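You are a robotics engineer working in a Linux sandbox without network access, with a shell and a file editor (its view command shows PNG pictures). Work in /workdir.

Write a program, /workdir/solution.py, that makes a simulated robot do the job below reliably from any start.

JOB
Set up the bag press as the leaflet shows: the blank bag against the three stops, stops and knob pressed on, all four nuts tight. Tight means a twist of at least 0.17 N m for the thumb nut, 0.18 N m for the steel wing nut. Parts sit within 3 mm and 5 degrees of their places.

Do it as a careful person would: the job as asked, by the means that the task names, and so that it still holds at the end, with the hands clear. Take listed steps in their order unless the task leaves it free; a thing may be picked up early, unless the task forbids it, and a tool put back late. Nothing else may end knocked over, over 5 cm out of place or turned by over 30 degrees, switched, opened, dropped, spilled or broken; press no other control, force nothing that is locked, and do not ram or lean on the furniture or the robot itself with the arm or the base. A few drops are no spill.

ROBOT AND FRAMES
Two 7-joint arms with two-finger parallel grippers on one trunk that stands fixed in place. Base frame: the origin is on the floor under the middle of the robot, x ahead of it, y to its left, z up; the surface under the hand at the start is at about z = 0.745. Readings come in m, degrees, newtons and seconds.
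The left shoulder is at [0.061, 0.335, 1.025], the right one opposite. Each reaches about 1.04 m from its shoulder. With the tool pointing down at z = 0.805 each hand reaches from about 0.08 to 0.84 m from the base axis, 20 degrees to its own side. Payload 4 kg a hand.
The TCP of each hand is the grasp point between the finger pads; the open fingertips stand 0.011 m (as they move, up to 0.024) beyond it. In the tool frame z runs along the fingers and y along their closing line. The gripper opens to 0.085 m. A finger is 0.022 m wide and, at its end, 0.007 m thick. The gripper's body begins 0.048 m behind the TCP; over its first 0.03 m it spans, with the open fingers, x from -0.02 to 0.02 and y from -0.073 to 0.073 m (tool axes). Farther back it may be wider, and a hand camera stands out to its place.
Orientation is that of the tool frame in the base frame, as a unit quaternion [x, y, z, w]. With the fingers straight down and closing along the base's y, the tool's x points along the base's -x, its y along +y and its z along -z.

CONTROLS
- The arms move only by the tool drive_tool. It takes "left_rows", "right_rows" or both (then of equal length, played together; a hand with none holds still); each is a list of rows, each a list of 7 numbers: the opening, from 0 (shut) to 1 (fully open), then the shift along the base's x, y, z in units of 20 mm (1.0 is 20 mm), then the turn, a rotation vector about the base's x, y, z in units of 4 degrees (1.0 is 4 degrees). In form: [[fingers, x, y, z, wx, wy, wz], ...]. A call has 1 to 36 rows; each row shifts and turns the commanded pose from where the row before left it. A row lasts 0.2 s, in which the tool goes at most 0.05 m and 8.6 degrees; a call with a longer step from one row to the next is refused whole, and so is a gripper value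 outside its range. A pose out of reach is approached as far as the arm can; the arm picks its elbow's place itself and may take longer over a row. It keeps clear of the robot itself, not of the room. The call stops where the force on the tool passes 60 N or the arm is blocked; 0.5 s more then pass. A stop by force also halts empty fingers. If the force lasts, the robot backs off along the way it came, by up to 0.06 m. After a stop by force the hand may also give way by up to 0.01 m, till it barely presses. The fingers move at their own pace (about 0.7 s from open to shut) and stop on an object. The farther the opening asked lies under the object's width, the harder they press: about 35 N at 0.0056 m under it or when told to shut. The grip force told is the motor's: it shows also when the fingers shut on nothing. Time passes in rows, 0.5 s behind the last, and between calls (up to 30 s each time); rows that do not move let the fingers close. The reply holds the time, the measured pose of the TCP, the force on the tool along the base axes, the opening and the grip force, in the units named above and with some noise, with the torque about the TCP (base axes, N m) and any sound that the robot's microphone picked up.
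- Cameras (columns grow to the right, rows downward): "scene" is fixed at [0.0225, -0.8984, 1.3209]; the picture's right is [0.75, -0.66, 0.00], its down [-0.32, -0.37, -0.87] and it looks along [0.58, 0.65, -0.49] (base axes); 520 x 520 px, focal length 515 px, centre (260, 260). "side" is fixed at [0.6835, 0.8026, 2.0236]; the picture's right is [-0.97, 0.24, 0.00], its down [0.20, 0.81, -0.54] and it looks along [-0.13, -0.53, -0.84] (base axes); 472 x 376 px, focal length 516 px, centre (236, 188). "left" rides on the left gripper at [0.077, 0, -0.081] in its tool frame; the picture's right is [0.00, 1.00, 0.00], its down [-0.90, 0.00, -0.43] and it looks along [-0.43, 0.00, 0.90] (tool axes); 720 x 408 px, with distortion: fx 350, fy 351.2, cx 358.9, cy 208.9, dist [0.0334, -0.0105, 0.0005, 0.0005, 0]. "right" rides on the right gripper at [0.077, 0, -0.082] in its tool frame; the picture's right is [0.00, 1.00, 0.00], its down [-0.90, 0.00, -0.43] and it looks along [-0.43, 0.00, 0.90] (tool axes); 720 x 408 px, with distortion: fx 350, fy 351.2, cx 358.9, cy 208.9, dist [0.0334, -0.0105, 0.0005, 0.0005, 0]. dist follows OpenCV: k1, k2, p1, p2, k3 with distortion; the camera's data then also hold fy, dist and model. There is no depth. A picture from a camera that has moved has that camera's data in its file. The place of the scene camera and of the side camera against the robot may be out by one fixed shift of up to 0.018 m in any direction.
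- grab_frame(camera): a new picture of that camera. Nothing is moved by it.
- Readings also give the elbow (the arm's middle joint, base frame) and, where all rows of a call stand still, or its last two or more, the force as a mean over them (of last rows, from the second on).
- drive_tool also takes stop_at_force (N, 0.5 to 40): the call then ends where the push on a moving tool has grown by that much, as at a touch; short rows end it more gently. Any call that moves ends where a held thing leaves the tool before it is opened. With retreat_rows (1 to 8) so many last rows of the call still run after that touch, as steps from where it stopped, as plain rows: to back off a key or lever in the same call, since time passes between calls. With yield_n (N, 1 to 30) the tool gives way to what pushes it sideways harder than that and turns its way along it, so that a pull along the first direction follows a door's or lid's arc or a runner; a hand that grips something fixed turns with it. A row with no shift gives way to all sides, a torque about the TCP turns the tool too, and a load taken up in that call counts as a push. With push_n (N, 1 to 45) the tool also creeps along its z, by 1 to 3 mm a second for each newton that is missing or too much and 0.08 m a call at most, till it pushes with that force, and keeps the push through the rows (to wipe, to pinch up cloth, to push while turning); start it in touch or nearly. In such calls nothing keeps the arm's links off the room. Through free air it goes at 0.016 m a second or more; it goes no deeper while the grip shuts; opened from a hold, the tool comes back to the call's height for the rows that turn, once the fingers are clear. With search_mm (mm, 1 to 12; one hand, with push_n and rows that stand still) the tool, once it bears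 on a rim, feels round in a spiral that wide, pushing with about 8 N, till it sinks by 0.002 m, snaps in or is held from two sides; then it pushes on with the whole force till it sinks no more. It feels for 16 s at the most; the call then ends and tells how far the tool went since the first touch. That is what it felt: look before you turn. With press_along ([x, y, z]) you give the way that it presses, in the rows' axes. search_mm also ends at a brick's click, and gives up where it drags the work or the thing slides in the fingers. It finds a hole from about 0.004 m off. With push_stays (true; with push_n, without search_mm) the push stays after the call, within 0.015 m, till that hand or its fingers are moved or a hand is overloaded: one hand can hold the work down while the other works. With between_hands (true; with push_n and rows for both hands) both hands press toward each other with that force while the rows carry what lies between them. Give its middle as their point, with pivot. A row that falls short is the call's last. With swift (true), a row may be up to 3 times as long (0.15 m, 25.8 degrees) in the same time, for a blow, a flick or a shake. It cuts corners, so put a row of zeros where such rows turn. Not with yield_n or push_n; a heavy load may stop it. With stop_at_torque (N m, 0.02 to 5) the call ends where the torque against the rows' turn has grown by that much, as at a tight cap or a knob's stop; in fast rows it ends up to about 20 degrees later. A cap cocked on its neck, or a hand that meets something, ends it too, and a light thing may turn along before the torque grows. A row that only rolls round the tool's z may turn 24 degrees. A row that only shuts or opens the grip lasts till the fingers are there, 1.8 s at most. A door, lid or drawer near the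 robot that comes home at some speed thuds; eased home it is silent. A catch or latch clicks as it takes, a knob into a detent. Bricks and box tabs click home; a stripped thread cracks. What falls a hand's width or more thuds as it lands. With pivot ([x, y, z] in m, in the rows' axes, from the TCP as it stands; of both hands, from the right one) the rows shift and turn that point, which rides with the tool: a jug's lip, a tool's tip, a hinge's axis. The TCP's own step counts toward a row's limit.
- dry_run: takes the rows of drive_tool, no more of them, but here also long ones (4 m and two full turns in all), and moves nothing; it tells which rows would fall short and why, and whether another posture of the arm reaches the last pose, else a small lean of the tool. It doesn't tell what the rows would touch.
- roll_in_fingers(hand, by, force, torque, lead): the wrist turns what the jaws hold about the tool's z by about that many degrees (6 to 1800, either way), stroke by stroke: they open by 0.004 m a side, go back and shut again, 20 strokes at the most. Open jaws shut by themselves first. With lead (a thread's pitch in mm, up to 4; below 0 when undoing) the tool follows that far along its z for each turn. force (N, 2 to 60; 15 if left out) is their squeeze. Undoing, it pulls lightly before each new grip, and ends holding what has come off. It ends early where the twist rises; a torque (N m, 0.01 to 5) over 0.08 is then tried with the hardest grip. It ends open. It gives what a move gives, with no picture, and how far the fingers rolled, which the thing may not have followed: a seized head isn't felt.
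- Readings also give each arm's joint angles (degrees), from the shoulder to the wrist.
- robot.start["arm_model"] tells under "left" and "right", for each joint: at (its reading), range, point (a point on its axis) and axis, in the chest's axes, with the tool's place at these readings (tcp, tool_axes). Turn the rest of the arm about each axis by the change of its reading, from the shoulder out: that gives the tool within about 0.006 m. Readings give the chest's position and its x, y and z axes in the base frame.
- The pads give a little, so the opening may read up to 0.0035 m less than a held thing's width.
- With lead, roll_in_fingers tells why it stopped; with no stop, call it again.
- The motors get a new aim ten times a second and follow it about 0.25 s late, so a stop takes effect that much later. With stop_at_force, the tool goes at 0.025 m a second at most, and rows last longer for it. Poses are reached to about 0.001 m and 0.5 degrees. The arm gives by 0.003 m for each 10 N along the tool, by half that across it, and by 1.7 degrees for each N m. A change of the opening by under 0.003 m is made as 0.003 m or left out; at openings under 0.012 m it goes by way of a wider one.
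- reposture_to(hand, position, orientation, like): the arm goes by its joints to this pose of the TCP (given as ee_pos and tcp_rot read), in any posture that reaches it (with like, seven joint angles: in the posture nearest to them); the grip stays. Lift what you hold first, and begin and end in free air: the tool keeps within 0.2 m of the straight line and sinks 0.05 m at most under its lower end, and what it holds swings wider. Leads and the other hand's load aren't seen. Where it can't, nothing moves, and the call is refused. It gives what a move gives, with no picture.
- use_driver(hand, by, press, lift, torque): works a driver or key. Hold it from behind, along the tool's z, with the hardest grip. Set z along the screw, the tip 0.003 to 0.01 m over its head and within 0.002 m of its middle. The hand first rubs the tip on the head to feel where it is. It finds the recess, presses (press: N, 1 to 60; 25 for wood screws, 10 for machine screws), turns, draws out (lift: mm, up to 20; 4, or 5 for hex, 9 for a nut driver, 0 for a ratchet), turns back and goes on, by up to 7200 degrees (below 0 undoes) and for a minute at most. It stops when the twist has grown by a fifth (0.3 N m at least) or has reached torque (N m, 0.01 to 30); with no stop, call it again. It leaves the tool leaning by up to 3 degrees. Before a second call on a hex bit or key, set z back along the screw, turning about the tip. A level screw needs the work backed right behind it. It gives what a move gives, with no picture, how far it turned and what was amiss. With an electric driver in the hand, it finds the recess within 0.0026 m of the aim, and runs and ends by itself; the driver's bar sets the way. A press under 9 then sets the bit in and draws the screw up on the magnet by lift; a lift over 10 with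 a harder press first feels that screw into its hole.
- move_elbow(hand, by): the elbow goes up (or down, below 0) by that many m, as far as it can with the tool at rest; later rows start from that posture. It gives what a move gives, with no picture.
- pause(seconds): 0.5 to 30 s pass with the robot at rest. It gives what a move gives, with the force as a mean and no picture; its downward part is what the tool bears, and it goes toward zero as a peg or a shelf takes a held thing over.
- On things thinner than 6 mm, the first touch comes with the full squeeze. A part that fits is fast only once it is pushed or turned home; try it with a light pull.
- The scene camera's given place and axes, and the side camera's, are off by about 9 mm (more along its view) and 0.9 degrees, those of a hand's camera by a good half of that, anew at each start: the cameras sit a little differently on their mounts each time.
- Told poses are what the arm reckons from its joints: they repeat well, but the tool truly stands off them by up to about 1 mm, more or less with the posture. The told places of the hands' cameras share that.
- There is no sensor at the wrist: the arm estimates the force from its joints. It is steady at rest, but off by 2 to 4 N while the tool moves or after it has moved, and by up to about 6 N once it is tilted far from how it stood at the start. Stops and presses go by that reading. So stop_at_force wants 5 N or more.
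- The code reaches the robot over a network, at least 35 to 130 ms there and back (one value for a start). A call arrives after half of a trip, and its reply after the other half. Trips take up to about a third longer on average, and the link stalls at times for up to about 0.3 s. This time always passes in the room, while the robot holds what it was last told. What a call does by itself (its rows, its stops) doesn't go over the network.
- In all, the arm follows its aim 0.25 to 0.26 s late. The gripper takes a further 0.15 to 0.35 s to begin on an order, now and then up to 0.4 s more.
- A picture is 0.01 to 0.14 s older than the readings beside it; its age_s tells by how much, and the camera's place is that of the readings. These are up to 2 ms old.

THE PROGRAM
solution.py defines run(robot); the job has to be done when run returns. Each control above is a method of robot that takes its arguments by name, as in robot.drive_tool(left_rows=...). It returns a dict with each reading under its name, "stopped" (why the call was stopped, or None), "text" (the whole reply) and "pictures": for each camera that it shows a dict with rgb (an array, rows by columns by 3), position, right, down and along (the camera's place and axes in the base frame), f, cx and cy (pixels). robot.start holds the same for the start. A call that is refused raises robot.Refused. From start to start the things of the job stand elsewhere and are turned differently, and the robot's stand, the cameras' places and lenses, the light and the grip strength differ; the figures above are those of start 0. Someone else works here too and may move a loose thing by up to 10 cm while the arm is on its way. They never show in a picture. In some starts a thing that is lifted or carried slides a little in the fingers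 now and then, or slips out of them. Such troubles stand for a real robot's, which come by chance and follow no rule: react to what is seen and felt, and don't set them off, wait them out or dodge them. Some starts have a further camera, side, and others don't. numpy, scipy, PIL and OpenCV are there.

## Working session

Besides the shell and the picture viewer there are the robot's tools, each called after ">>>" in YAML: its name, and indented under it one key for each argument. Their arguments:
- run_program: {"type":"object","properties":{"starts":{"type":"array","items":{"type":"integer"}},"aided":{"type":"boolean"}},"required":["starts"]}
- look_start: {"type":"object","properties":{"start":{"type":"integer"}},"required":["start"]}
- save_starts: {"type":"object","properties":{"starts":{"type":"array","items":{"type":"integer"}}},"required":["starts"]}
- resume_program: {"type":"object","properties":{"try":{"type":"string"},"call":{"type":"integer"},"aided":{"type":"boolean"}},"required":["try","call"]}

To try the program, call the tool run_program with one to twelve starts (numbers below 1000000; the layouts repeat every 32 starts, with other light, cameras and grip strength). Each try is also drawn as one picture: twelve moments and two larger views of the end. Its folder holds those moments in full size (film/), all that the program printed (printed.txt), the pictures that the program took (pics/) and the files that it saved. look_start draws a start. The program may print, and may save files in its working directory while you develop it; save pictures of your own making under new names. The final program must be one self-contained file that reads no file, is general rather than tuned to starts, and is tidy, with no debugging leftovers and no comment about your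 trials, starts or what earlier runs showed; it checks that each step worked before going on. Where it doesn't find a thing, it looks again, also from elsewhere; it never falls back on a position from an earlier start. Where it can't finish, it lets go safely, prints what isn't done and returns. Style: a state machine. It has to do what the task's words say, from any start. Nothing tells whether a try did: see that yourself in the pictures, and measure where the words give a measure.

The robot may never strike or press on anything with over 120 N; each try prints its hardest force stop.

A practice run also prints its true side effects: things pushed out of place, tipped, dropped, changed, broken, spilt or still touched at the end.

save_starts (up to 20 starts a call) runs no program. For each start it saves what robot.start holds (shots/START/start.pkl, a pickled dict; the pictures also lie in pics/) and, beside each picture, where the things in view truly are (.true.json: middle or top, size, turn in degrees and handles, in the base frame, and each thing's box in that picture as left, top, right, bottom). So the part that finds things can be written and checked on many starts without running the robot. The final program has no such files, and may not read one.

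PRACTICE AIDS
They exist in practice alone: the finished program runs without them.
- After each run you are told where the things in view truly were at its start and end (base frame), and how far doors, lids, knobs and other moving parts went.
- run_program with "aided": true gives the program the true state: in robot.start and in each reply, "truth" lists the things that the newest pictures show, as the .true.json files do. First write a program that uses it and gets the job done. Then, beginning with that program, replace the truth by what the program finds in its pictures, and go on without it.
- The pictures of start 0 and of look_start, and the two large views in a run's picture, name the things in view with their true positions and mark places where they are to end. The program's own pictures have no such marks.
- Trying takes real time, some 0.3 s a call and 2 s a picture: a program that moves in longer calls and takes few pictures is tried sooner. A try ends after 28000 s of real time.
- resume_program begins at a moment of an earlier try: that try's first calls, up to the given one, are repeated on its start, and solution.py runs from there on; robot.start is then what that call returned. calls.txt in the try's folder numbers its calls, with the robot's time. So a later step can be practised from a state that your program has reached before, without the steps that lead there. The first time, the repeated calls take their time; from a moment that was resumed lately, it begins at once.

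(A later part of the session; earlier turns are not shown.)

View /workdir/tmp/a.png

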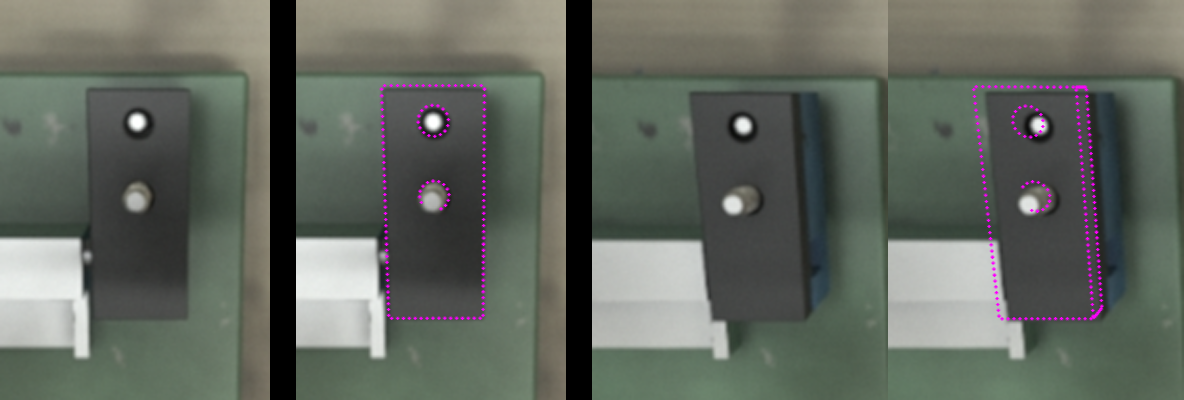

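```bash
cd /workdir && cat src/f_world.py
```

```text
# ---------------------------------------------------------------- what is known of the bench

RESTING, FREE = (6, 6, 0.8, 0.7, 0.7, 15), (6, 6, 5, 15, 15, 15)
DOUBTFUL, LIKELY, SURE = 0.6, 0.76, 0.85
BENCH, BAG_CORNER = (-570, 570, -215, 380), (-480, -180, 20, 290)
BENCH_FRONT = -0.306
STANDING = Pose((0, 0, 0.061), turn(X, 93))


def best(things):
    return max(things, key=lambda thing: thing.rating, default=None)


def nearest_resting(kind, pose):
    """The resting that is most like this pose, and the thing's own direction that points up in it."""
    ways = [(resting, same.R.T @ resting.R[2]) for resting in kind.restings for same in kind.same]
    return min(ways, key=lambda way: angle_between(way[1], pose.R[2]))


class World:
    """The things found so far, each where it was last seen."""

    def __init__(self):
        self.things, self.hunches = [], []
        self.plate = self.mat = None

    def all(self, *kinds):
        return [thing for thing in self.things if thing.kind in kinds]

    def one(self, kind):
        return self.plate if kind is PLATE else self.all(kind)[0]

    def loose(self, *kinds):
        return [thing for thing in self.all(*kinds) if not thing.base]

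    def others(self, *things):
        return [thing for thing in self.things if thing not in things]

    def forget(self, *things):
        self.things = self.others(*things)

    def without(self, *things):
        world = copy.copy(self)
        world.forget(*things)
        return world

    def riders(self, base):
        """The base with all that is fitted to it."""
        return [base] + [rider for thing in self.things if thing.base is base for rider in self.riders(thing)]

    def shift(self, base, motion):
        for thing in self.riders(base):
            thing.pose = motion @ thing.pose

    def missing(self, kind):
        return len(self.all(kind)) < kind.count

    def open_hunches(self):
        """The unclear patches that could be a part that is still missing."""
        return [hunch for hunch in self.hunches if any(map(self.missing, hunch[1]))]

    def area(self, x0, x1, y0, y1, z, cell):
        """A chart of this part of the bench, given in mm in the plate's frame."""
        corners = self.plate.pose(box(x0, x1, y0, y1, 0, 0) * MM)
        return Chart(corners.min(0), corners.max(0), z, cell)

    def ground(self, points, *but):
        """The height of the bench, the mat, the plate or the screen under the points."""
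        level = np.full(len(points), BENCH_LEVEL)
        for surface in (self.mat, self.plate):
            inside = (np.abs(surface.pose.inv(points)[:, :2]) < surface.shape.corners[:, :2].max(0)).all(1)
            level[inside] = surface.pose.p[2]
        for screen in self.all(SCREEN):
            if screen not in but and screen.pose.tilt < 5:
                beyond_mesh = (np.abs(screen.pose.inv(points)[:, :2]) - (0.08, 0.075)).max(1)
                level = np.where(beyond_mesh < 0.02, screen.pose.p[2] + 0.02 * (beyond_mesh > 0), level)
        return level

    def levels(self, place, reach):
        """The heights on which a thing near this place may lie."""
        return sorted(set(self.ground(place + lathe([(0, 0), (reach, 0)], sides=8))))

    def dress(self, views, *but):
        """The views, knowing of all things but these."""
        for view in views:
            view.surfaces = [surface for surface in (self.mat, self.plate) if surface]
        return [view.among(self.others(*but)) for view in views]

    def overlap(self, thing, *but):
        """The share of the thing that would lie inside other things."""
        points = thing.pose(thing.shape.points)
        inside = points[:, 2] < self.ground(points, thing, *but) - 4 * MM
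        for other in self.others(thing, *but):
            if np.linalg.norm(other.place - thing.place) < other.shape.radius + thing.shape.radius:
                inside |= other.shape.contains(other.pose.inv(points), -0.5 * MM)
        return inside.mean()

    def clearance(self, boxes, pose, *but, enough=0.02):
        """How far these boxes stay from the ground and from all things but these."""
        corners, back = pose(box_corners(boxes)), pose.inv
        gap = min(enough, (corners[:, 2] - self.ground(corners, *self.all(SCREEN))).min())
        things = [self.plate] + self.others(*but)
        roughly = box_gaps(back([thing.place for thing in things]), boxes) - [thing.shape.radius for thing in things]
        for thing in itertools.compress(things, roughly < gap):
            gap = min(gap, box_gaps((back @ thing.pose)(thing.shape.points), boxes).min(),
                      thing.shape.gaps(thing.pose.inv(corners)).min())
        return gap

    def has_room(self, thing, pose):
        """Whether the thing could stand here, on one level and clear of all else."""
        return (np.ptp(self.ground(pose(thing.shape.corners), thing)) < MM
                and self.clearance(thing.shape.boxes, pose.raised(0.02), thing) > 6 * MM
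                and self.overlap(Thing(thing.kind, pose), thing) == 0)

    def nearest_obstacle(self, thing):
        """The loose part that crowds this one most, or None."""
        def room(other):
            points = other.pose(other.shape.points)
            apart = np.linalg.norm(points[:, :2] - thing.place[:2], axis=1) - (points[:, 2] - thing.place[2])
            return apart.min() + 0.03 * other.troubles

        return min((other for other in self.loose(SQUEEGEE, BAR, *SMALL_KINDS) if other is not thing and room(other) < 0.08),
                   key=room, default=None)

    def free_spots(self, thing, wishes, highest=PLATE_LEVEL):
        """For each wished place, a level spot near it with room for the thing."""
        chart = self.area(*BENCH, 0, 5 * MM)
        level = self.ground(chart.grid.reshape(-1, 3), *self.all(SCREEN)).reshape(chart.shape).astype(np.float32)
        free = ((cv2.dilate(level, None) == cv2.erode(level, None)) & (level > MAT_LEVEL - MM) & (level < highest + MM)).astype(np.uint8)
        for other in self.others(thing):
            for piece in other.shape.pieces:
                cells = (other.pose(piece)[:, :2] - chart.low) / chart.cell
                cv2.fillConvexPoly(free, cv2.convexHull(np.round(cells[:, ::-1]).astype(np.int32)), 0)
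        room = cv2.distanceTransform(free, cv2.DIST_L2, 3) * chart.cell - min(thing.shape.radius, 0.05)
        costs = [np.linalg.norm(chart.grid[..., :2] - wish[:2], axis=2) / 0.1 + 3 * ramp(room, 0.06, 0.01) + 9 * (room < 0.01)
                 for wish in wishes]
        cells = {np.unravel_index(cost.argmin(), chart.shape) for cost in costs}
        return [np.r_[chart.grid[cell][:2], level[cell]] for cell in sorted(cells)]

    # ------------------------------------------------------------ small parts

    def likeliest(self, sightings):
        """The sightings in order: first the one that is best borne out, explains most, and lies as things do."""
        most = max(thing.evidence for thing in sightings) + 1

        def likelihood(thing):
            resting, up = nearest_resting(thing.kind, thing.pose)
            on_a_step = len(self.levels(thing.place, thing.shape.radius)) > 1
            propped = ramp(angle_between(up, thing.pose.R[2]), 2, 6) * (0.03 if on_a_step else 0.1)
            return (thing.rating + 0.3 * np.log((thing.evidence + 1) / most) + 0.08 * (resting is thing.kind.restings[0])
                    - propped - self.overlap(thing))

        return sorted(sightings, key=likelihood, reverse=True)

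    def settle(self, thing, eye):
        """Slides the thing along the line of sight till it touches the ground; pictures tell its distance least well."""
        up = nearest_resting(thing.kind, thing.pose)[1]
        if angle_between(up, thing.pose.R[2]) < 4 and thing.kind in SMALL_KINDS:
            thing.pose = thing.pose.turned(Rotation.align_vectors([Z], [thing.pose.R @ up])[0].as_matrix(), thing.place)
        points = thing.pose(thing.shape.points)
        gaps = [(points[:, 2] - self.ground(points + shift, thing)).min() for shift in lathe([(0, 0), (2 * MM, 0)], sides=4)]
        gap, sight = min(gaps, key=abs), unit(eye - thing.place)
        if abs(gap) < 5 * MM:
            thing.pose = thing.pose.shifted(-gap * sight / sight[2])

    def identify(self, views, kinds, place, thorough=False, hints=()):
        """The small part of one of these kinds that best explains what shows at this place."""
        views = nearest_views(views, place, 3)
        if not views:
            return None
        levels = self.levels(place, 0.015)

        def guesses(ways, count):
            ranked = {kind: silhouette_guesses(views, kind, place, ways(kind)) for kind in kinds}
            most = max(found[0][0] for found in ranked.values())
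            return [(kind, pose) for kind in kinds for cover, pose in ranked[kind][:count] if cover >= min(0.6 * most, most)]

        found = [sighting(views, kind, fit(views[:2], kind.shape, pose, RESTING, (5, 3, 2)))
                 for kind, pose in guesses(lambda kind: [way.raised(z) for way in kind.restings for z in levels], 14)]
        found += [sighting(views, thing.kind, fit(views, thing.shape, thing.pose, RESTING)) for thing in hints]
        found = self.likeliest(found)[:4]
        if len(views) > 1 and found[0].rating > 0.4:
            found += [sighting(views, thing.kind, fit(views, thing.shape, thing.pose, FREE, (5, 4, 3, 2, 2))) for thing in found]
            if thorough and best(found).rating < 1:
                found += [sighting(views, kind, fit(views, kind.shape, pose, FREE, (8, 6, 4, 3, 2, 2)))
                          for kind, pose in guesses(lambda kind: [way.raised(levels[0]) for way in kind.leanings], 40)]
        return self.likeliest(found)[0]

    def spot_small_parts(self, views, kinds, anywhere=False, patience=12):
        """Adds the missing parts of these kinds that the views clearly show; unclear patches become hunches."""
        flat = self.all(BAG, SCREEN) if anywhere else []
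        chart, tried = self.area(*BENCH, MAT_LEVEL + 8 * MM, 1.5 * MM), [hunch[1:] for hunch in self.hunches]
        for tone, place in colour_patches(self.dress(views, *flat), chart, sorted({kind.tone for kind in kinds})):
            alike = lookalikes(tone)
            taken = any(np.linalg.norm((thing.place - place)[:2]) < thing.shape.radius for thing in self.all(*SMALL_KINDS))
            again = any(alike == kinds_tried and np.linalg.norm((place - there)[:2]) < 0.012 for kinds_tried, there in tried)
            printed = not anywhere and any((np.abs(screen.pose.inv(place)[:2]) < 0.1).all() for screen in self.all(SCREEN))
            if taken or again or printed or not patience or not any(self.missing(kind) for kind in alike if kind in kinds):
                continue
            tried.append((alike, place))
            place = np.r_[place[:2], self.ground(place[None])[0] + 8 * MM]
            thing = self.identify(self.dress(views, *flat), alike, place)
            if not (thing and self.admit(thing, SURE)):
                self.hunches.append((thing.rating - 0.05 * len(self.hunches) if thing else 0.0, alike, place))
                patience -= 1

    def admit(self, thing, least):
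        """Adds a sighting that is good enough; if there are then too many of its kind, the worst one goes."""
        if thing.rating < least or self.overlap(thing) > 0.2 or self.mat.pose.inv(thing.place)[1] < BENCH_FRONT:
            return False
        self.things.append(thing)
        self.forget(*sorted(self.all(thing.kind), key=lambda other: (bool(other.base), other.rating))[:-thing.kind.count])
        return True

    # ------------------------------------------------------------ large things

    def sight(self, views, kind, pose, slack):
        """A sighting of a large thing near this pose."""
        near = clearest_views(self.dress(views), kind.shape, pose, 4 if kind.shape.radius < 0.2 else len(views))
        return sighting(near, kind, fit(near, kind.shape, pose, slack, (8, 5, 3, 2, 2)))

    def sight_large(self, views, kind, restings, area, yaws, count=5):
        """Sightings of a large thing that rests in one of these ways within the area."""
        found = []
        for resting in restings:
            points = resting(kind.shape.points)
            lengths = np.array([np.sum(np.abs(points[:, 2] - z) < 2 * MM) for z in points[:, 2]])
            height = points[lengths > 0.5 * lengths.max(), 2].max()
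            middle = resting.inv(points[np.abs(points[:, 2] - height) < 2 * MM].mean(0))
            for pose in outline_candidates(self.dress(views), kind.shape, resting, height, area, yaws, count):
                for flip in (0, 180) if np.ptp(yaws) > 150 and kind is not SCREEN else (0,):
                    found.append(self.sight(views, kind, pose.turned(turn(Z, flip), pose(middle)), (8, 8, 0.3, 0.7, 0.7, 3)))
        return found

    def pin_score(self, views, screen, pose):
        """How well the views show the screen's pin where this pose puts it."""
        pin = Shape(SCREEN_PINS, step=0.7)
        views = clearest_views(self.dress(views, screen), pin, pose, 4)
        return edge_score(views, pin, fit(views, pin, pose, (1, 1, 0.3, 0.01, 0.01, 0.01), (3, 2)))

    def spot_large(self, views, kind, area=BENCH, all_ways=False, hints=()):
        """Adds this large loose thing if the views show it within the area."""
        restings = kind.restings if kind is SQUEEGEE or all_ways and kind is not SCREEN else kind.restings[:1]
        yaws = range(0, 180, 2 if kind.shape.radius > 0.1 else 4)
        chart = self.area(*area, MAT_LEVEL, 2.5 * MM)
        if kind is BAG:
            yaw = round(self.plate.pose.yaw)
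            found = self.sight_large(views, BAG, [STANDING], chart, range(yaw - 30, yaw + 31, 2))
            found += [self.sight(views, BAG, best(found).pose @ placed(x * MM), RESTING) for x in (-24, -12, 12, 24)]
        else:
            found = self.sight_large([view.among([self.plate]) for view in views], kind, restings, chart, yaws)
        if all_ways:
            found += self.sight_large(views, kind, restings, self.area(-150, 150, -150, 150, PLATE_LEVEL, 2.5 * MM), yaws)
        found += [self.sight(views, kind, pose, slack) for pose in hints for slack in (RESTING, FREE)]
        thing = best(thing for thing in found if self.overlap(thing) < 0.15)
        if not thing or thing.rating < DOUBTFUL + 0.1 * (kind is BAR):
            return None
        if kind is SCREEN:
            thing.pose = max((thing.pose @ way for way in TWO_WAYS), key=lambda pose: self.pin_score(views, thing, pose))
        if kind is BAG and thing.pose.tilt > 60:
            self.things.append(Thing(BAG_STAND, placed(*thing.pose((0, -0.05, 0))[:2], MAT_LEVEL, thing.pose.yaw)))
        self.things.append(thing)
        return thing

    def spot_again(self, views, thing):
        """Looks for the thing at its last place; tells whether it is there, else it is forgotten."""
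        self.forget(thing, *self.all(BAG_STAND) * (thing.kind is BAG and thing.pose.tilt > 60))
        if thing.kind in SMALL_KINDS:
            seen = self.spot_at(views, lookalikes(thing.kind.tone), thing.place, [thing])
        else:
            x, y, _ = self.plate.pose.inv(thing.place) / MM
            seen = self.spot_large(views, thing.kind, (x - 120, x + 120, y - 120, y + 120), thing.troubles > 0, [thing.pose])
        if seen and seen.kind is thing.kind:
            thing.pose, thing.rating = seen.pose, seen.rating
            self.things = self.others(seen) + [thing]
        return thing in self.things

    def spot_at(self, views, kinds, place, hints=()):
        """Adds the small part that close views show at this place, and returns it."""
        thing = self.identify(self.dress(views), kinds, place, True, hints)
        if thing:
            self.settle(thing, np.mean([view.pose.p for view in views], 0))
        return thing if thing and self.admit(thing, LIKELY if hints else SURE) else None

    def spot_plate(self, views):
        """Finds the plate roughly; till the mat and the leaflet are found, all the room behind it counts as taken."""
        middle = colour_peak(views, "green", Chart((0.1, -0.6), (1.1, 0.6), PLATE_LEVEL, 6 * MM), 0.29)
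        plate = best(self.sight_large(views, PLATE, [placed(z=PLATE_THICKNESS)],
                                      Chart(middle - 0.05, middle + 0.05, MAT_LEVEL, 3 * MM), range(-120, -59, 2)))
        if plate and plate.rating > DOUBTFUL:
            self.plate = Thing(PLATE, placed(*plate.pose.p[:2], PLATE_LEVEL, plate.pose.yaw))
            self.mat = Thing(MAT, self.plate.pose.raised(-PLATE_THICKNESS))
            self.things = [Thing(EASEL, self.mat.pose @ placed(x, 0.17)) for x in (-0.05, 0.05)]

    def plate_near(self, views, pose):
        """A sighting of the plate within a few centimetres of this pose."""
        near = clearest_views(views, PLATE_SHAPE, pose, 6)
        pose = fit(near, PLATE_SHAPE, pose, (15, 15, 0.05, 0.005, 0.005, 2), (14, 8, 5, 3))
        pose = slid_onto_edges(near, [PLATE_SHAPE, PINS_SHAPE], pose, 0.027)
        pose = fit(views, WHOLE_PLATE_SHAPE, pose, (2, 2, 0.05, 0.005, 0.005, 0.5), (3, 2, 2))
        return sighting(near, PLATE, placed(*pose.p[:2], PLATE_LEVEL, pose.yaw))

    def track_plate(self, views):
        """Finds where the plate has been shifted to; what is fitted to it has gone along."""
        yaw, middle = round(self.plate.pose.yaw), self.plate.pose.p[:2]
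        found = [self.plate_near(self.dress(views, *self.all(PINS)), self.plate.pose)]
        if found[0].rating < SURE:
            views = self.dress(views, *self.riders(self.plate))
            chart = Chart(middle - 0.12, middle + 0.12, MAT_LEVEL, 3 * MM)
            found += [self.plate_near(views, pose) for pose in
                      outline_candidates(views, PLATE_SHAPE, placed(z=PLATE_THICKNESS), PLATE_THICKNESS, chart, range(yaw - 20, yaw + 21, 2), 3)]
        seen = best(found)
        log("plate", (seen.pose.p - self.plate.pose.p) / MM, seen.pose.yaw - self.plate.pose.yaw, [it.rating for it in found])  #DEV
        if seen.rating > DOUBTFUL:
            self.shift(self.plate, seen.pose @ self.plate.pose.inv)

    def track_stops(self, views):
        """Puts the plate where the three stops on it show."""
        views = self.dress(views, *self.all(STOP, PINS, BAG))
        pose = slid_onto_edges(views, [THREE_STOPS_SHAPE], self.plate.pose, 0.01)
        pose = fit(views, THREE_STOPS_SHAPE, pose, (3, 3, 0.3, 0.01, 0.01, 1), (5, 3, 2, 2))
        self.shift(self.plate, placed(*pose.p[:2], PLATE_LEVEL, pose.yaw) @ self.plate.pose.inv)

    def spot_fixtures(self, views):
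        """Finds the plate exactly, the mat under it and the leaflet's easel behind it."""
        self.things = []
        self.plate.pose = self.plate_near(views, self.plate.pose).pose
        yaw = round(self.plate.pose.yaw)
        mat = best(self.sight_large(views, MAT, [placed(z=MAT_THICKNESS)],
                                    self.area(-200, 200, -150, 200, BENCH_LEVEL, 3 * MM), range(yaw - 6, yaw + 7), 3))
        self.mat.pose = placed(*mat.pose.p[:2], MAT_LEVEL, mat.pose.yaw)
        feet = outline_candidates(views, LEAFLET_SHAPE, Pose(), 3 * MM, self.area(-250, 250, 165, 330, MAT_LEVEL, 2.5 * MM),
                                  np.arange(yaw - 8, yaw + 8, 0.5), 3)
        near = clearest_views(views, LEAFLET_SHAPE, feet[0], 8)
        leaflet = best(sighting(near, LEAFLET, fit(near, LEAFLET_SHAPE, foot @ placed(x * MM), (10, 5, 0.3, 0.1, 0.1, 1), (12, 6, 3)))
                       for foot in feet for x in range(-60, 61, 12))
        self.things = [Thing(PINS, self.plate.pose), Thing(EASEL, leaflet.pose)]
        self.things[0].base = self.plate
        return min(mat.rating, leaflet.rating) > DOUBTFUL

    def spot_loose_things(self, views, kinds, all_ways=False):
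        """Adds what is missing of these kinds, the large ones first."""
        for kind in kinds:
            if kind not in SMALL_KINDS and self.missing(kind):
                self.spot_large(views, kind, BAG_CORNER if kind is BAG and not all_ways else BENCH, all_ways)
        if any(self.missing(kind) for kind in kinds if kind in SMALL_KINDS):
            self.spot_small_parts(views, [kind for kind in kinds if kind in SMALL_KINDS], all_ways)
```

```bash
cd /workdir && sed -n 95,418p src/a_geom.py
```

```text
# ---------------------------------------------------------------- shapes

def box(x0, x1, y0, y1, z0, z1):
    return np.array(list(itertools.product((x0, x1), (y0, y1), (z0, z1))), float)


def lathe(profile, at=(0, 0), sides=24, axes=(0, 1, 2)):
    """Corners of a turned body; the profile lists (radius, height)."""
    a = (np.arange(sides) + 0.5) * 2 * np.pi / sides
    points = np.zeros((len(profile) * sides, 3))
    points[:, axes] = np.vstack([np.c_[at[0] + r * np.cos(a), at[1] + r * np.sin(a), np.full(sides, h)]
                                 for r, h in profile])
    return points


def slab(outline, y0, y1):
    """Corners of a plate whose outline is drawn in x and z."""
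    return np.array([(x, y, z) for x, z in outline for y in (y0, y1)], float)


def disc(centre, normal, radius):
    return np.array(centre, float) * MM, np.array(normal, float), radius * MM


class Shape:
    """A union of convex pieces (corners in mm) whose edges are rounded by the fillet, with round marks on its faces."""

    def __init__(self, pieces, marks=(), step=1.5, fillet=0.0):
        self.pieces = [np.asarray(p) * MM for p in pieces]
        self.marks, self.fillet = marks, fillet * MM
        self.corners = np.vstack(self.pieces)
        self.centre = (self.corners.min(0) + self.corners.max(0)) / 2
        self.radius = np.linalg.norm(self.corners - self.centre, axis=1).max()
        self.boxes = np.array([np.c_[p.min(0), p.max(0)].ravel() for p in self.pieces])
        hulls = [ConvexHull(p) for p in self.pieces]
        self.planes = [np.unique(h.equations.round(7), axis=0) for h in hulls]
        rows = [row for h in hulls for row in self._creases(h, step * MM)]
        rows = np.array(rows)
        rows = rows[self._is_crease(rows[:, :3], rows[:, 3:6], rows[:, 6:9])]
        rings = [row for mark in marks for row in self._ring(*mark)]
        self.is_mark = np.arange(len(rows) + len(rings)) >= len(rows)
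        rows = np.vstack([rows] + rings)
        self.points, self.tangents, self.n1, self.n2 = (rows[:, i:i + 3] for i in (0, 3, 6, 9))
        self.weights = rows[:, 12] / (step * MM)
        self.smooth = ((self.n1 * self.n2).sum(1) > np.cos(np.radians(35))) & ~self.is_mark

    @staticmethod
    def _creases(hull, step):
        for i, (face, neighbours) in enumerate(zip(hull.simplices, hull.neighbors)):
            for k, j in enumerate(neighbours):
                n1, n2 = hull.equations[i, :3], hull.equations[j, :3]
                if j > i and n1 @ n2 < 0.9999:
                    a, b = hull.points[np.delete(face, k)]
                    length = np.linalg.norm(b - a)
                    count = max(1, round(length / step))
                    for s in (np.arange(count) + 0.5) / count:
                        yield np.r_[a + s * (b - a), (b - a) / length, n1, n2, length / count]

    def _is_crease(self, points, tangents, normals):
        """Drops edges that are buried, or are mere seams between two pieces."""
        across = np.cross(tangents, normals)
        filled = np.zeros(len(points))
        for a in np.radians(np.arange(7.5, 360, 15)):
            filled += self.contains(points + 0.1 * MM * (np.cos(a) * normals + np.sin(a) * across))
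        owners = sum((points @ p[:, :3].T + p[:, 3]).max(1) < 0.02 * MM for p in self.planes)
        return (owners == 1) | ((filled != 12) & (filled != 24))

    @staticmethod
    def _ring(centre, normal, radius):
        u = unit(np.cross(normal, (0.6, 0.7, 0.4)))
        v = np.cross(normal, u)
        for a in np.arange(16) * np.pi / 8:
            out = np.cos(a) * u + np.sin(a) * v
            yield np.r_[centre + radius * out, np.cross(normal, out), normal, normal, 1.5 * MM]

    def gaps(self, points):
        """About how far the points lie outside; below zero inside."""
        return np.min([(points @ p[:, :3].T + p[:, 3]).max(1) for p in self.planes], 0)

    def contains(self, points, margin=0.0):
        return self.gaps(points) < margin

    def hides(self, points, eye, margin=-0.05 * MM):
        """Which of the points this shape hides from the eye (both in its own frame)."""
        hidden = np.zeros(len(points), bool)
        for p in self.planes:
            here = points @ p[:, :3].T + p[:, 3] - margin
            rate = p[:, :3] @ eye + p[:, 3] - margin - here
            t = -here / np.where(np.abs(rate) < 1e-12, 1e-12, rate)
            enter = np.where(rate < 0, t, 0).max(1)
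            leave = np.where(rate >= 0, t, 1).min(1)
            hidden |= np.maximum(enter, 0) < np.minimum(leave, 1)
        return hidden

    def visible(self, eye):
        """The edge points that show as edges from the eye: their indices, and where on the fillet they show."""
        sight = unit(eye - self.points)
        a, b = (sight * self.n1).sum(1), (sight * self.n2).sum(1)
        shown = np.flatnonzero(np.where(self.smooth, a * b < 0, np.maximum(a, b) > np.where(self.is_mark, 0.3, 0.02)))
        shown = shown[~self.hides(self.points[shown], eye)]
        n1, n2, a, b = self.n1[shown], self.n2[shown], a[shown, None], b[shown, None]
        outward = unit(np.where(a * b < 0, np.abs(b) * n1 + np.abs(a) * n2, n1 + n2))
        return shown, self.points[shown] + self.fillet * (outward - (n1 + n2) / (1 + (n1 * n2).sum(1, keepdims=True)))


# ---------------------------------------------------------------- pictures

EDGE_CONTRAST = 0.06


def slope_field(image, covered):
    """Edge strength from 0 to 1, with twice the edge's direction as its phase."""
    image = np.log(image.astype(np.float32) + 20)
    square = -((cv2.Sobel(image, -1, 0, 1, scale=0.25) + 1j * cv2.Sobel(image, -1, 1, 0, scale=0.25)) ** 2).mean(2)
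    return square / (np.abs(square) + (2 * EDGE_CONTRAST) ** 2) * cv2.erode(covered.astype(np.float32), np.ones((3, 3)))


class View:
    """A picture with its camera; `mount` corrects the camera's told place and `grey` its colour cast."""

    def __init__(self, picture, mount=Pose(), grey=np.ones(3)):
        axes = np.array([picture["right"], picture["down"], picture["along"]], float).T
        self.told = Pose(picture["position"], Rotation.from_matrix(axes).as_matrix())
        self.pose = self.told @ mount
        self.rgb = np.ascontiguousarray(picture["rgb"])
        self.focal = np.array([picture["f"], picture.get("fy", picture["f"])])
        self.middle = np.array([picture["cx"], picture["cy"]])
        self.dist = np.array(picture.get("dist", np.zeros(5)), float)
        self.size = np.array(self.rgb.shape[1::-1])
        self.smooth = cv2.GaussianBlur(self.rgb.astype(np.float32), (0, 0), 0.7)
        self.grey = grey
        self.blockers, self.surfaces, self.tones = [], [], {}
        self.slopes = functools.cache(self._slopes)

    def _slopes(self):
        field = slope_field(self.smooth, np.ones(self.rgb.shape[:2]))
        return np.dstack([field.real, field.imag]).astype(np.float32)

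    def project(self, points):
        local = (np.asarray(points, float) - self.pose.p) @ self.pose.R
        depth = np.maximum(local[..., 2], 1e-3)
        x, y = np.clip(local[..., 0] / depth, -2, 2), np.clip(local[..., 1] / depth, -2, 2)
        k1, k2, p1, p2, _ = self.dist
        r2 = np.minimum(x * x + y * y, 3)
        gain = 1 + k1 * r2 + k2 * r2 * r2
        return np.stack([x * gain + 2 * p1 * x * y + p2 * (r2 + 2 * x * x),
                         y * gain + 2 * p2 * x * y + p1 * (r2 + 2 * y * y)], -1) * self.focal + self.middle

    def normalised(self, pixels):
        K = np.array([[self.focal[0], 0, self.middle[0]], [0, self.focal[1], self.middle[1]], [0, 0, 1]])
        return cv2.undistortPoints(np.array(pixels, float).reshape(-1, 1, 2), K, self.dist).reshape(-1, 2)

    def on_level(self, pixels, z):
        n = self.normalised(pixels)
        rays = np.c_[n, np.ones(len(n))] @ self.pose.R.T
        return self.pose.p + rays * ((z - self.pose.p[2]) / np.minimum(rays[:, 2], -1e-3))[:, None]

    def within(self, pixels, border=3):
        return ((pixels > border) & (pixels < self.size - 1 - border)).all(-1)

    def among(self, things):
        """The same view, knowing that these things may stand in the way."""
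        view = copy.copy(self)
        view.blockers = self.blockers + [(thing.shape, thing.pose, -0.3 * MM) for thing in things]
        view.__dict__.pop("open_area", None)
        return view

    def hidden(self, points):
        hidden = np.zeros(len(points), bool)
        sight = unit(points - self.pose.p)
        for shape, pose, margin in self.blockers:
            offset = pose(shape.centre) - self.pose.p
            near = np.flatnonzero(offset @ offset - (sight @ offset) ** 2 < (shape.radius + MM) ** 2)
            if len(near):
                back = pose.inv
                hidden[near] |= shape.hides(back(points[near]), back(self.pose.p), margin)
        return hidden

    def sees(self, points, border=3):
        """Which points lie in the picture and behind none of the known things in the way."""
        return self.within(self.project(points), border) & ~self.hidden(points)

    def coarse_points(self, z):
        """Where the rays through every fourth pixel meet this level."""
        grid = np.stack(np.meshgrid(*(np.arange(1.5, n, 4) for n in self.size)), -1)
        return self.on_level(grid.reshape(-1, 2), z), grid.shape[:2]

    def open_area(self):
        """The pixels in which no known thing covers the bench."""
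        points, shape = self.coarse_points(BENCH_LEVEL + 0.01)
        covered = cv2.dilate(self.hidden(points).reshape(shape).astype(np.uint8), np.ones((3, 3), np.uint8))
        return 1 - cv2.resize(covered, tuple(self.size), interpolation=cv2.INTER_NEAREST)

    def sample(self, pixels, image=None):
        pixels = pixels.astype(np.float32)
        return cv2.remap(self.smooth if image is None else image, pixels[..., 0], pixels[..., 1],
                         cv2.INTER_LINEAR, borderMode=cv2.BORDER_REPLICATE)

    def surroundings(self):
        """The colour of the bare surface round each pixel: a median over the surface that the pixel shows."""
        small = cv2.resize(self.rgb, tuple(self.size // 4), interpolation=cv2.INTER_AREA)
        surface = np.zeros(small.shape[:2], int)
        for number, thing in enumerate(self.surfaces, 1):
            points = thing.pose.inv(self.coarse_points(thing.pose.p[2] - 0.1 * MM)[0])
            surface[thing.shape.contains(points).reshape(surface.shape)] = number
        neutral = (np.indices(surface.shape).sum(0) % 2 * 255).astype(np.uint8)[..., None]
        around = small.copy()
        for number in np.unique(surface):
            counted = (surface == number) & (self.open_area[::4, ::4] > 0)
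            around[surface == number] = cv2.medianBlur(np.where(counted[..., None], small, neutral), 31)[surface == number]
        return cv2.resize(around, tuple(self.size), interpolation=cv2.INTER_NEAREST)

    def likeness(self, tone):
        """How much each pixel looks like this colour, from 0 to 255; near full brightness all colours pale."""
        if not self.tones:
            r, g, b = (self.smooth / self.grey + 6).astype(np.float32).transpose(2, 0, 1)
            top, low = np.maximum(np.maximum(r, g), b), np.minimum(np.minimum(r, g), b)
            around = (self.surroundings() / self.grey + 6).astype(np.float32)
            lift = top / around.max(2)
            plain = ramp(low / top, 0.74, 0.86)
            paler = ramp(low / top - around.min(2) / around.max(2), 0.08, 0.18)
            cooler = ramp(b / r * around[..., 0] / around[..., 2], 1.035, 1.09)
            neutral = np.maximum(paler, cooler)
            white = plain * np.maximum(ramp(lift, 1.15, 1.35), neutral * ramp(lift, 0.75, 1))
            shade = (r + g + b) / around.sum(2)
            black = ramp(low / top, 0.62, 0.76) * np.maximum(ramp(shade, 0.75, 0.55), neutral * ramp(shade, 1, 0.85))
            rg, gb, rb = np.array([r - g, g - b, r - b]) / top * (1 + 0.7 * ramp(top, 220, 255))
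            tones = dict(
                yellow=ramp(np.minimum(rb, gb), 0.3, 0.42),
                orange=ramp(rb, 0.58, 0.7) * ramp(rg, 0.2, 0.3) * ramp(gb, 0.1, 0.2),
                red=ramp(rg, 0.27, 0.38) * ramp(gb, 0.2, 0.1),
                green=ramp(-rg, 0.08, 0.18),
                blue=ramp(-rb, 0.16, 0.3) * ramp(-gb, 0.02, 0.1),
                wood=ramp(rb, 0.12, 0.24) * ramp(rg, 0.02, 0.08),
                steel=np.maximum(np.maximum(white, plain * neutral), 0.5 * black), black=black, white=white, plain=plain)
            self.tones.update({name: (255 * share).astype(np.uint8) for name, share in tones.items()})
        return self.tones[tone]

    def silhouette(self, shape, pose, origin, size):
        mask = np.zeros((size, size), np.float32)
        for piece in shape.pieces:
            pixels = np.round((self.project(pose(piece)) - origin) * 8).astype(np.int32)
            cv2.fillConvexPoly(mask, cv2.convexHull(pixels), 1, cv2.LINE_8, 3)
        return mask


# ---------------------------------------------------------------- fitting shapes to edges

def shown_edges(view, shape, pose):
    """The shape's visible edge points: indices, places, pixels and normals in the picture."""
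    index, points = shape.visible(pose.inv(view.pose.p))
    seen = view.sees(pose(points))
    index, points = index[seen], pose(points[seen])
    pixels = view.project(points)
    along = unit(view.project(points + 0.1 * MM * shape.tangents[index] @ pose.R.T) - pixels)
    return index, points, pixels, along[:, ::-1] * (1, -1)


def edge_offsets(view, pixels, normals, reach):
    """Looks across each expected edge: how far off the real one lies, and its contrast."""
    steps = np.arange(-reach - 1.5, reach + 1.6, 0.5)
    line = pixels[:, None] + steps[:, None] * normals[:, None]
    along = (normals[:, ::-1] * (1, -1))[:, None]
    profile = sum(view.sample(line + k * along) for k in (-1, 0, 1)) / 3
    slope = np.linalg.norm(profile[:, 2:] - profile[:, :-2], axis=2) / np.sqrt(3)
    slope /= profile.mean((1, 2))[:, None] + 20
    steps = steps[2:-2]
    before, mid, after = slope[:, :-2], slope[:, 1:-1], slope[:, 2:]
    merit = mid / (mid + EDGE_CONTRAST) * np.exp(-0.5 * (steps / reach) ** 2) * ((mid >= before) & (mid > after))
    row, best = np.arange(len(mid)), merit.argmax(1)
    before, mid, after = before[row, best], mid[row, best], after[row, best]
    fine = 0.25 * (after - before) / np.maximum(2 * mid - before - after, 1e-6)
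    return steps[best] + np.clip(fine, -0.25, 0.25), mid * (merit[row, best] > 0)


def edge_support(views, shape, pose):
    """How much of the shape's edges the pictures bear out, and how much of them they should show."""
    good = total = 0.0
    for view in views:
        index, _, pixels, normals = shown_edges(view, shape, pose)
        if len(index):
            offset, contrast = edge_offsets(view, pixels, normals, 2)
            merit = contrast ** 2 / (contrast ** 2 + (0.5 * EDGE_CONTRAST) ** 2) * np.exp(-0.5 * (offset / 0.8) ** 2)
            good += merit @ shape.weights[index]
            total += shape.weights[index].sum()
    return good, total


def edge_score(views, shape, pose):
    good, total = edge_support(views, shape, pose)
    return good / (total + 3)


def fit(views, shape, pose, slack, reaches=(6, 4, 3, 2, 2), axes=np.eye(3), anchor=None):
    """Moves the shape onto the edges in the pictures.

    `slack` tells how far it may stray from the anchor: mm along the three axes, degrees about them.
    """
    anchor = anchor or pose
    stiffness = 1 / (np.array(slack, float) * np.r_[[MM] * 3, [np.pi / 180] * 3]) ** 2
    for reach in reaches:
        centre = pose(shape.centre)
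        rates, offsets, weights = [], [], []
        for view in views:
            index, points, pixels, normals = shown_edges(view, shape, pose)
            if len(index):
                offset, contrast = edge_offsets(view, pixels, normals, reach)
                rate = np.stack([((view.project(points + 1e-5 * a) - pixels) * normals).sum(1) for a in np.eye(3)], 1) / 1e-5
                rates.append(np.c_[rate @ axes, np.cross(points - centre, rate) @ axes])
                offsets.append(offset)
                weights.append(shape.weights[index] * contrast ** 2 / (contrast ** 2 + EDGE_CONTRAST ** 2))
        if not rates:
            break
        J, offset, weight = np.vstack(rates), np.concatenate(offsets), np.concatenate(weights)
        strayed = np.r_[(centre - anchor(shape.centre)) @ axes, np.radians(rotation_vector(pose.R @ anchor.R.T)) @ axes]
        step = np.zeros(6)
        for scale in reach * np.array([0.7, 0.4, 0.25, 0.25]):
            w = weight / (1 + ((offset - J @ step) / scale) ** 2) ** 2
            step = np.linalg.solve(J.T @ (J * w[:, None]) + np.diag(stiffness), J.T @ (w * offset) - stiffness * strayed)
        pose = pose.turned(Rotation.from_rotvec(axes @ step[3:]).as_matrix(), centre).shifted(axes @ step[:3])
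    return pose
```

```bash
cd /workdir && cat src/c_arm.py; cat src/b_shapes.py
```

```text
# ---------------------------------------------------------------- the arms

def tool_rotation(yaw, lean=(0, 0, 0)):
    """The tool pointing down with its camera toward the yaw, then leant by a level rotation vector."""
    return Rotation.from_rotvec(lean, degrees=True).as_matrix() @ turn(Z, yaw) @ DOWN


def yaw_and_lean(R):
    lean = unit(np.cross(-Z, R[:, 2])) * angle_between(-Z, R[:, 2])
    return heading(Rotation.from_rotvec(lean, degrees=True).inv().apply(R[:, 0])), lean


def distance(a, b):
    """One figure for how far two poses lie apart: a degree counts as a millimetre."""
    return np.linalg.norm(a.p - b.p) + np.linalg.norm(rotation_vector(a.R @ b.R.T)) * MM


class Arm:
    """One arm with its gripper and its camera."""

    def __init__(self, robot, side):
        self.robot, self.side = robot, side
        self.outward = -Y if side == "right" else Y
        self.shoulder = SHOULDER * (1, self.outward[1], 1)
        self.easy_spot = 0.75 * self.shoulder + 0.45 * X
        self.read(robot.start)
        self.aim, self.yaw = self.pose, yaw_and_lean(self.pose.R)[0]
        self.asked_opening = self.opening
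        self.told_camera = self.pose.inv @ View(robot.start["pictures"][side]).told
        self.mount, self.grey = Pose(), np.ones(3)
        self.missed = []

    def read(self, reply):
        def value(name):
            return np.array(reply[f"{self.side}_{name}"], float)

        self.reply = reply
        self.pose = Pose(value("ee_pos"), Rotation.from_quat(value("tcp_rot")).as_matrix())
        self.opening, self.force, self.torque = float(value("opening")), value("contact_force"), value("ft_torque")
        self.elbow = value("elbow")

    def posture(self, p, R):
        """With the elbow upright: the wrist's distance from the shoulder, and its twist, bend and winding."""
        def signed(a, b, about):
            return np.degrees(np.arctan2((np.cross(a, b) * about).sum(-1), (a * b).sum(-1)))

        along = R[..., 2]
        reach = p - WRIST_BEHIND * along - self.shoulder
        span = np.linalg.norm(reach, axis=-1, keepdims=True)
        elbow_axis = unit(np.cross(Z, reach))
        cosine = np.clip((span ** 2 + FOREARM ** 2 - UPPER_ARM ** 2) / (2 * span * FOREARM), -1, 1)
        forearm = (cosine * reach - np.sqrt(1 - cosine ** 2) * np.cross(reach, elbow_axis)) / span
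        hinge = unit(np.cross(forearm, along))
        return span[..., 0], signed(elbow_axis, hinge, forearm), signed(forearm, along, hinge), signed(hinge, -R[..., 1], -along)

    def strain(self, p, R):
        """How awkward these poses are for the arm: 0 where it is at ease, infinite out of its reach."""
        span, twist, bend, wind = self.posture(p, R)
        strain = (ramp(span, 0.7, 0.726) + ramp(span, 0.3, 0.255) + 2 * ramp(bend, 22, 8) + ramp(bend, 100, 112)
                  + ramp(np.abs(twist), 60, 115) + 0.3 * ramp(np.abs(wind), 90, 155) + 2 * ramp(np.abs(wind), 155, 180))
        for pose in self.missed:
            strain = strain + 8 * (np.linalg.norm(p - pose.p, axis=-1) < 0.06) * ((R * pose.R).sum((-2, -1)) > 2.7)
        apart = np.linalg.norm((p - WRIST_BEHIND * R[..., 2] - self.shoulder * (1, -1, 1))[..., :2], axis=-1)
        return np.where((span > 0.255) & (span < 0.726) & (bend < 112) & (np.abs(twist) < 115) & (apart > 0.21), strain, np.inf)

    def winding(self, pose, yaw):
        """How far the wrist is wound at this pose with this unwrapped yaw."""
        plain = yaw - heading(pose.p - WRIST_BEHIND * pose.R[:, 2] - self.shoulder)
        return plain + np.clip(wrap(self.posture(pose.p, pose.R)[3] - plain), -60, 60)

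    def course(self, waypoints, pace=0.045, swing=8.0):
        """Poses from the aim through the waypoints, a row apart, each with its unwrapped yaw."""
        here, yaw = self.aim, self.yaw
        steps = []
        for there in waypoints:
            lean = yaw_and_lean(here.R)[1]
            new_yaw, new_lean = yaw_and_lean(there.R)
            new_yaw = yaw + wrap(new_yaw - yaw)
            if np.linalg.norm(there.p - here.p) > 0.1 or abs(new_yaw - yaw) > 20:
                new_yaw -= 360 * round(self.winding(there, new_yaw) / 360)
            sweep = abs(new_yaw - yaw) + np.linalg.norm(new_lean - lean)
            count = int(np.ceil(max(np.linalg.norm(there.p - here.p) / pace, sweep / swing, 1e-6)))
            for s in np.arange(1, count + 1) / count:
                part_yaw = yaw + s * (new_yaw - yaw)
                steps.append((Pose(here.p + s * (there.p - here.p), tool_rotation(part_yaw, lean + s * (new_lean - lean))), part_yaw))
            here, yaw = there, new_yaw
        return steps

    def rows(self, poses):
        return [[float(np.clip(self.asked_opening / FULL_OPENING, 0, 1)), *((b.p - a.p) / 0.02).tolist(),
                 *(rotation_vector(b.R @ a.R.T) / 4).tolist()] for a, b in zip([self.aim] + poses, poses)]

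    def drive(self, rows, **options):
        self.read(self.robot.drive_tool(**{f"{self.side}_rows": rows}, **options))
        return self.reply["stopped"]

    def take_pose_as_aim(self):
        """After a call that ended elsewhere than planned: the last joint tells which way the wrist is wound."""
        self.aim, self.yaw = self.pose, yaw_and_lean(self.pose.R)[0]
        wound = -self.outward[1] * self.reply[f"{self.side}_joint angles"][6]
        self.yaw += 360 * round((wound - self.winding(self.pose, self.yaw)) / 360)

    def move(self, *waypoints, opening=None, pace=0.045, swing=8.0, **options):
        """Goes through the waypoints; tells whether nothing stopped it.  The aim follows the robot's commanded pose."""
        if opening is not None:
            self.asked_opening = opening
        steps = self.course(waypoints, pace, swing)
        for first in range(0, len(steps), 36):
            poses = [pose for pose, _ in steps[first:first + 36]]
            stopped = self.drive(self.rows(poses), **options)
            if stopped and "row's line" in stopped and "stop_at_force" in options:
                along = unit(poses[-1].p - ([self.aim] + poses)[-2].p)
                self.aim = poses[-1].shifted(along * (along @ (self.pose.p - poses[-1].p)))
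                return False
            if stopped or "now the measured one" in self.reply["text"]:
                self.take_pose_as_aim()
                return False
            self.aim, self.yaw = steps[first + len(poses) - 1]
        log_miss(self)  #DEV
        return True

    def trim(self):
        """In free air, takes up half of what the aim and the measured pose have drifted apart."""
        half_turn = Rotation.from_rotvec(rotation_vector(self.pose.R @ self.aim.R.T) / 2, degrees=True).as_matrix()
        self.aim = Pose((self.aim.p + self.pose.p) / 2, half_turn @ self.aim.R)

    def set_opening(self, opening):
        self.asked_opening = opening
        self.drive(self.rows([self.aim]))

    def let_go(self, opening):
        """Opens the fingers; tells the twist about the upright that they bore till then."""
        twist = self.torque[2]
        self.set_opening(opening)
        return twist - self.torque[2]

    def feel_down(self, force):
        """Presses down, feels round in a spiral where it bears on a rim, and eases off a push that stays."""
        self.drive(self.rows([self.aim] * 2), push_n=force, search_mm=4, press_along=[0, 0, -1])
        self.take_pose_as_aim()
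        if not self.reply["stopped"] and np.linalg.norm(self.force) > 5:
            self.aim = self.pose.shifted(-GIVE_PER_NEWTON * self.force)
            self.move(self.pose, pace=0.004)

    def raise_elbow(self):
        """Brings the elbow back upright if it has swung aside."""
        reach = self.pose.p - WRIST_BEHIND * self.pose.R[:, 2] - self.shoulder
        along = unit(reach)
        bulge = self.elbow - self.shoulder - along * (along @ (self.elbow - self.shoulder))
        upright = unit(Z - along * along[2]) * np.linalg.norm(bulge)
        if angle_between(bulge, upright) > 25 and upright[2] - bulge[2] > 0.012:
            self.read(self.robot.move_elbow(hand=self.side, by=float(upright[2] - bulge[2])))
            self.take_pose_as_aim()

    def unwind(self):
        """From free air, goes by its joints to an easy posture high over the bench."""
        home = Pose(self.shoulder + (0.36, 0, 0.09), DOWN)
        self.read(self.robot.reposture_to(hand=self.side, position=home.p.tolist(), like=[0, 15, 0, 85, 0, 80, 0],
                                          orientation=Rotation.from_matrix(home.R).as_quat().tolist()))
        self.aim, self.yaw = home, 0.0

    def picture(self):
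        return self.robot.grab_frame(camera=self.side)["pictures"][self.side]

    def view(self, picture, opening=None):
        view = View(picture, self.mount, self.grey)
        view.hand = view.told @ self.told_camera.inv
        view.blockers = [(finger_shape(round((opening or self.opening) / MM)), view.hand, 0.6 * MM)]
        return view

    def look(self):
        return self.view(self.picture())


# ---------------------------------------------------------------- the things, measured in mm

def pin(x, y, radius, top, foot=0.0, taper=1.2):
    return lathe([(radius, foot), (radius, top - 2.8), (radius - taper, top)], (x, y), 16)


def trough(length, width, height, inner_length, inner_width, y=0.0):
    a, b, c, d = length / 2, width / 2, inner_length / 2, inner_width / 2
    return [box(-a, a, y - b, y - d, 0, height), box(-a, a, y + d, y + b, 0, height),
            box(-a, -c, y - d, y + d, 0, height), box(c, a, y - d, y + d, 0, height)]


def bores(places, bottom, top, radius):
    return [disc((x, y, z), normal, radius) for x, y in places for z, normal in ((top, Z), (bottom, -Z))]


# The plate's frame lies in the middle of its top: x to the robot's right, y away from the robot.
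STOP_PINS = [(-135, 1.3), (-122, -68.2), (122, -68.2)]
REST_PLACES = [(-83, -103.7), (83, -103.7)]
HINGE_STUDS = [(-118, 121.8), (118, 121.8)]
SLOT_Y = -138
PLATE_PINS = ([pin(x, y, 3, 9.2) for x, y in STOP_PINS]
              + [pin(x + dx, y, 2.55, 14.4) for x, y in REST_PLACES for dx in (-8, 8)]
              + [pin(x, y, 2.8, 40.2, taper=0.8) for x, y in HINGE_STUDS] + [pin(x, y + 17, 3, 27.8) for x, y in HINGE_STUDS])
PLATE_BODY = [box(-146, 146, -150.4, 150.4, -18, 0)] + trough(126, 22, 18, 114, 8.6, SLOT_Y)
PLATE_SHAPE = Shape(PLATE_BODY, step=3)
PINS_SHAPE = Shape(PLATE_PINS, step=2)
WHOLE_PLATE_SHAPE = Shape(PLATE_BODY + PLATE_PINS, step=3)

WING = [(6, 3.9), (14.5, 8.6), (19.7, 18), (17, 23), (10, 21), (5.7, 12)]
BAR_STUDS = [(-55, 8), (55, 8)]
BAR_PINS = [pin(x, y, 2.8, 44, 22, 0.8) for x, y in BAR_STUDS]
SCREEN_PINS = [pin(0, -85, 3, 29, 20)]

STOP_SHAPE = Shape([lathe([(9, 0), (9, 18)])], [disc((0, 0, 0), -Z, 3)], fillet=1.45)
THREE_STOPS_SHAPE = Shape([lathe([(9, 0), (9, 18)], xy) for xy in STOP_PINS], fillet=1.45)
REST_SHAPE = Shape([box(-16, 16, -8, 8, 0, 22), box(-16, 16, 8, 25, 0, 3)], bores([(-8, 0), (8, 0)], 0, 22, 2.9), fillet=0.2)
BLOCK_SHAPE = Shape([box(-11.9, 11.9, -11.8, 25.3, 0, 21), box(-11.9, 11.9, -21.2, -11.8, 0, 9.3),
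                     box(-11.9, 11.9, -30.5, -21.2, 0, 21)], bores([(0, 0), (0, 17.3)], 0, 21, 3.4), fillet=0.3)
KEEPER_SHAPE = Shape([box(-11.8, 11.8, -30.6, 25.1, 0, 9)], bores([(0, 0), (0, 17.3)], 0, 9, 3.5), fillet=0.4)
THUMB_NUT_SHAPE = Shape([lathe([(11.8, 5.2), (11.8, 16)]), lathe([(6, 0), (6, 5.2)])], bores([(0, 0)], 0, 16, 3.1))
JAW_SHAPE = Shape([box(-12, 12, -26, 14, 0, 8.3), box(-12, 12, 8.6, 14, -8.3, 0)], bores([(0, 0)], 0, 8.3, 3.3))
WING_NUT_SHAPE = Shape([lathe([(7.5, 0), (7.5, 12)]), slab(WING, -1.7, 1.7), slab([(-x, z) for x, z in WING], -1.7, 1.7)],
                       bores([(0, 0)], 0, 12, 3))
KNOB_SHAPE = Shape([lathe([(10, 12), (12, 14), (12, 23.7), (11.3, 25.3), (9.7, 26)]), lathe([(7, 0), (7, 12)])],
                   [disc((0, 0, 0), -Z, 3)])
BAR_SHAPE = Shape([box(-105, 105, 0, 16, 0, 22), box(-105, 105, -20, 0, 0, 3), box(-105, -101, -20, 0, 3, 12),
                   box(101, 105, -20, 0, 3, 12), lathe([(3, -129), (3, 129)], (8.3, 13.8), 16, (1, 2, 0))] + BAR_PINS, step=2.5)
SCREEN_SHAPE = Shape(trough(200, 190, 20, 160, 150) + [box(-80, 80, -75, 75, 0, 0.5)] + SCREEN_PINS, step=3)
SQUEEGEE_SHAPE = Shape([box(-55, 55, -8.6, 8.6, 26, 65.6), box(-56, 56, -3, 3, 0, 26)], step=2.5)
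BAG_SHAPE = Shape([box(-145, 112.3, -57.5, 57.5, 0, 1), box(125.6, 145, -57.5, 57.5, 0, 1),
                   box(112.3, 125.6, -57.5, -27.5, 0, 1), box(112.3, 125.6, 27.5, 57.5, 0, 1)], step=3)
HOLDER_SHAPE = Shape(trough(128, 22, 17, 116, 8.4), step=2.5)
BAG_STAND_SHAPE = Shape([box(-70, 70, -10.6, 10.6, 0, 21)], step=2.5)
MAT_SHAPE = Shape([box(-468.5, 468.5, -282.5, 282.5, -9, 0)], step=8)
LEAFLET_SHAPE = Shape([np.array([(x, y + dy, z) for x in (-210, 210) for y, z in ((0, 3), (148, 259)) for dy in (0, 1)])], step=6)
EASEL_SHAPE = Shape([np.array([(x, y, z) for x in (-210, 210) for y, z in ((-2, 0), (148, 260), (200, 260), (200, 0))])], step=6)

# The hand, in the tool's frame.
DOWN = np.diag([1.0, -1.0, -1.0])
FULL_OPENING = 0.085
CAMERA_PLACE = np.array([0.077, 0, -0.081])
SHOULDER = np.array([0.061, 0.335, 1.025])
UPPER_ARM, FOREARM, WRIST_BEHIND = 0.42, 0.3143, 0.3095
GIVE_PER_NEWTON = 0.75 * MM
PALM = [(-19, 19, -42, 42, -100, -47), (-38, 38, -38, 38, -330, -98), (35, 101, -15, 15, -122, -80),
        (-55, -30, -15, 15, -122, -80), (35, 83, -50, 50, -165, -139), (-55, 55, -55, 55, -365, -255)]


def fingertip(opening):
    """How far the fingertips stand beyond the TCP."""
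    return (np.sqrt(57.2 ** 2 - (opening / MM / 2 - 6.5) ** 2) - 33.0) * MM


def hand_boxes(opening, least=None):
    """Boxes (x0, x1, y0, y1, z0, z1) round the hand as it shuts from this opening to the least: fingers first."""
    least = opening if least is None else least
    f, g, tip = least / MM / 2, opening / MM / 2, fingertip(least) / MM
    half = [(-7.5, 7.5, f, g + 6.5, tip - 38, tip), (-11, 11, f, g + 6.5, tip - 38, tip - 2),
            (-10, 10, g + 6.5, g + 13.5, tip - 38, tip - 6.5), (-19, 19, f - 2, g + 34, -100, tip - 36),
            (-14, 14, 0, max(68, g + 34), -100, tip - 62)]
    mirrored = [[b, (b[0], b[1], -b[3], -b[2], b[4], b[5])] for b in half]
    return np.array([b for pair in mirrored for b in pair] + PALM) * MM


def box_corners(boxes):
    return boxes[:, list(itertools.product((0, 1), (2, 3), (4, 5)))].reshape(-1, 3)


def box_gaps(points, boxes):
    """How far each point lies outside the nearest box."""
    points = points[..., None, :]
    outside = np.maximum(np.maximum(boxes[:, 0::2] - points, points - boxes[:, 1::2]), 0)
    return np.sqrt((outside * outside).sum(-1).min(-1))


@functools.cache
def pad_shape(opening_mm):
    """Both finger pads: a carrier with a layer of rubber on it."""
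    g, tip = opening_mm / 2, fingertip(opening_mm * MM) / MM
    edge = [(6.35 + 4.65 * np.cos(a), tip - 4.65 + 4.65 * np.sin(a)) for a in np.linspace(0, np.pi / 2, 5)] + [(11, tip - 37.1)]
    edge += [(-x, z) for x, z in edge]
    return Shape([slab(edge, side * (g + inner), side * (g + outer))
                  for side in (1, -1) for inner, outer in ((0.1, 1.45), (1.65, 6.65))])


@functools.cache
def finger_shape(opening_mm):
    """All of the fingers that the hand's own camera can see."""
    boxes = hand_boxes(opening_mm * MM)[4:8] / MM
    return Shape([p / MM for p in pad_shape(opening_mm).pieces] + [box(*b) for b in boxes], step=20)
```

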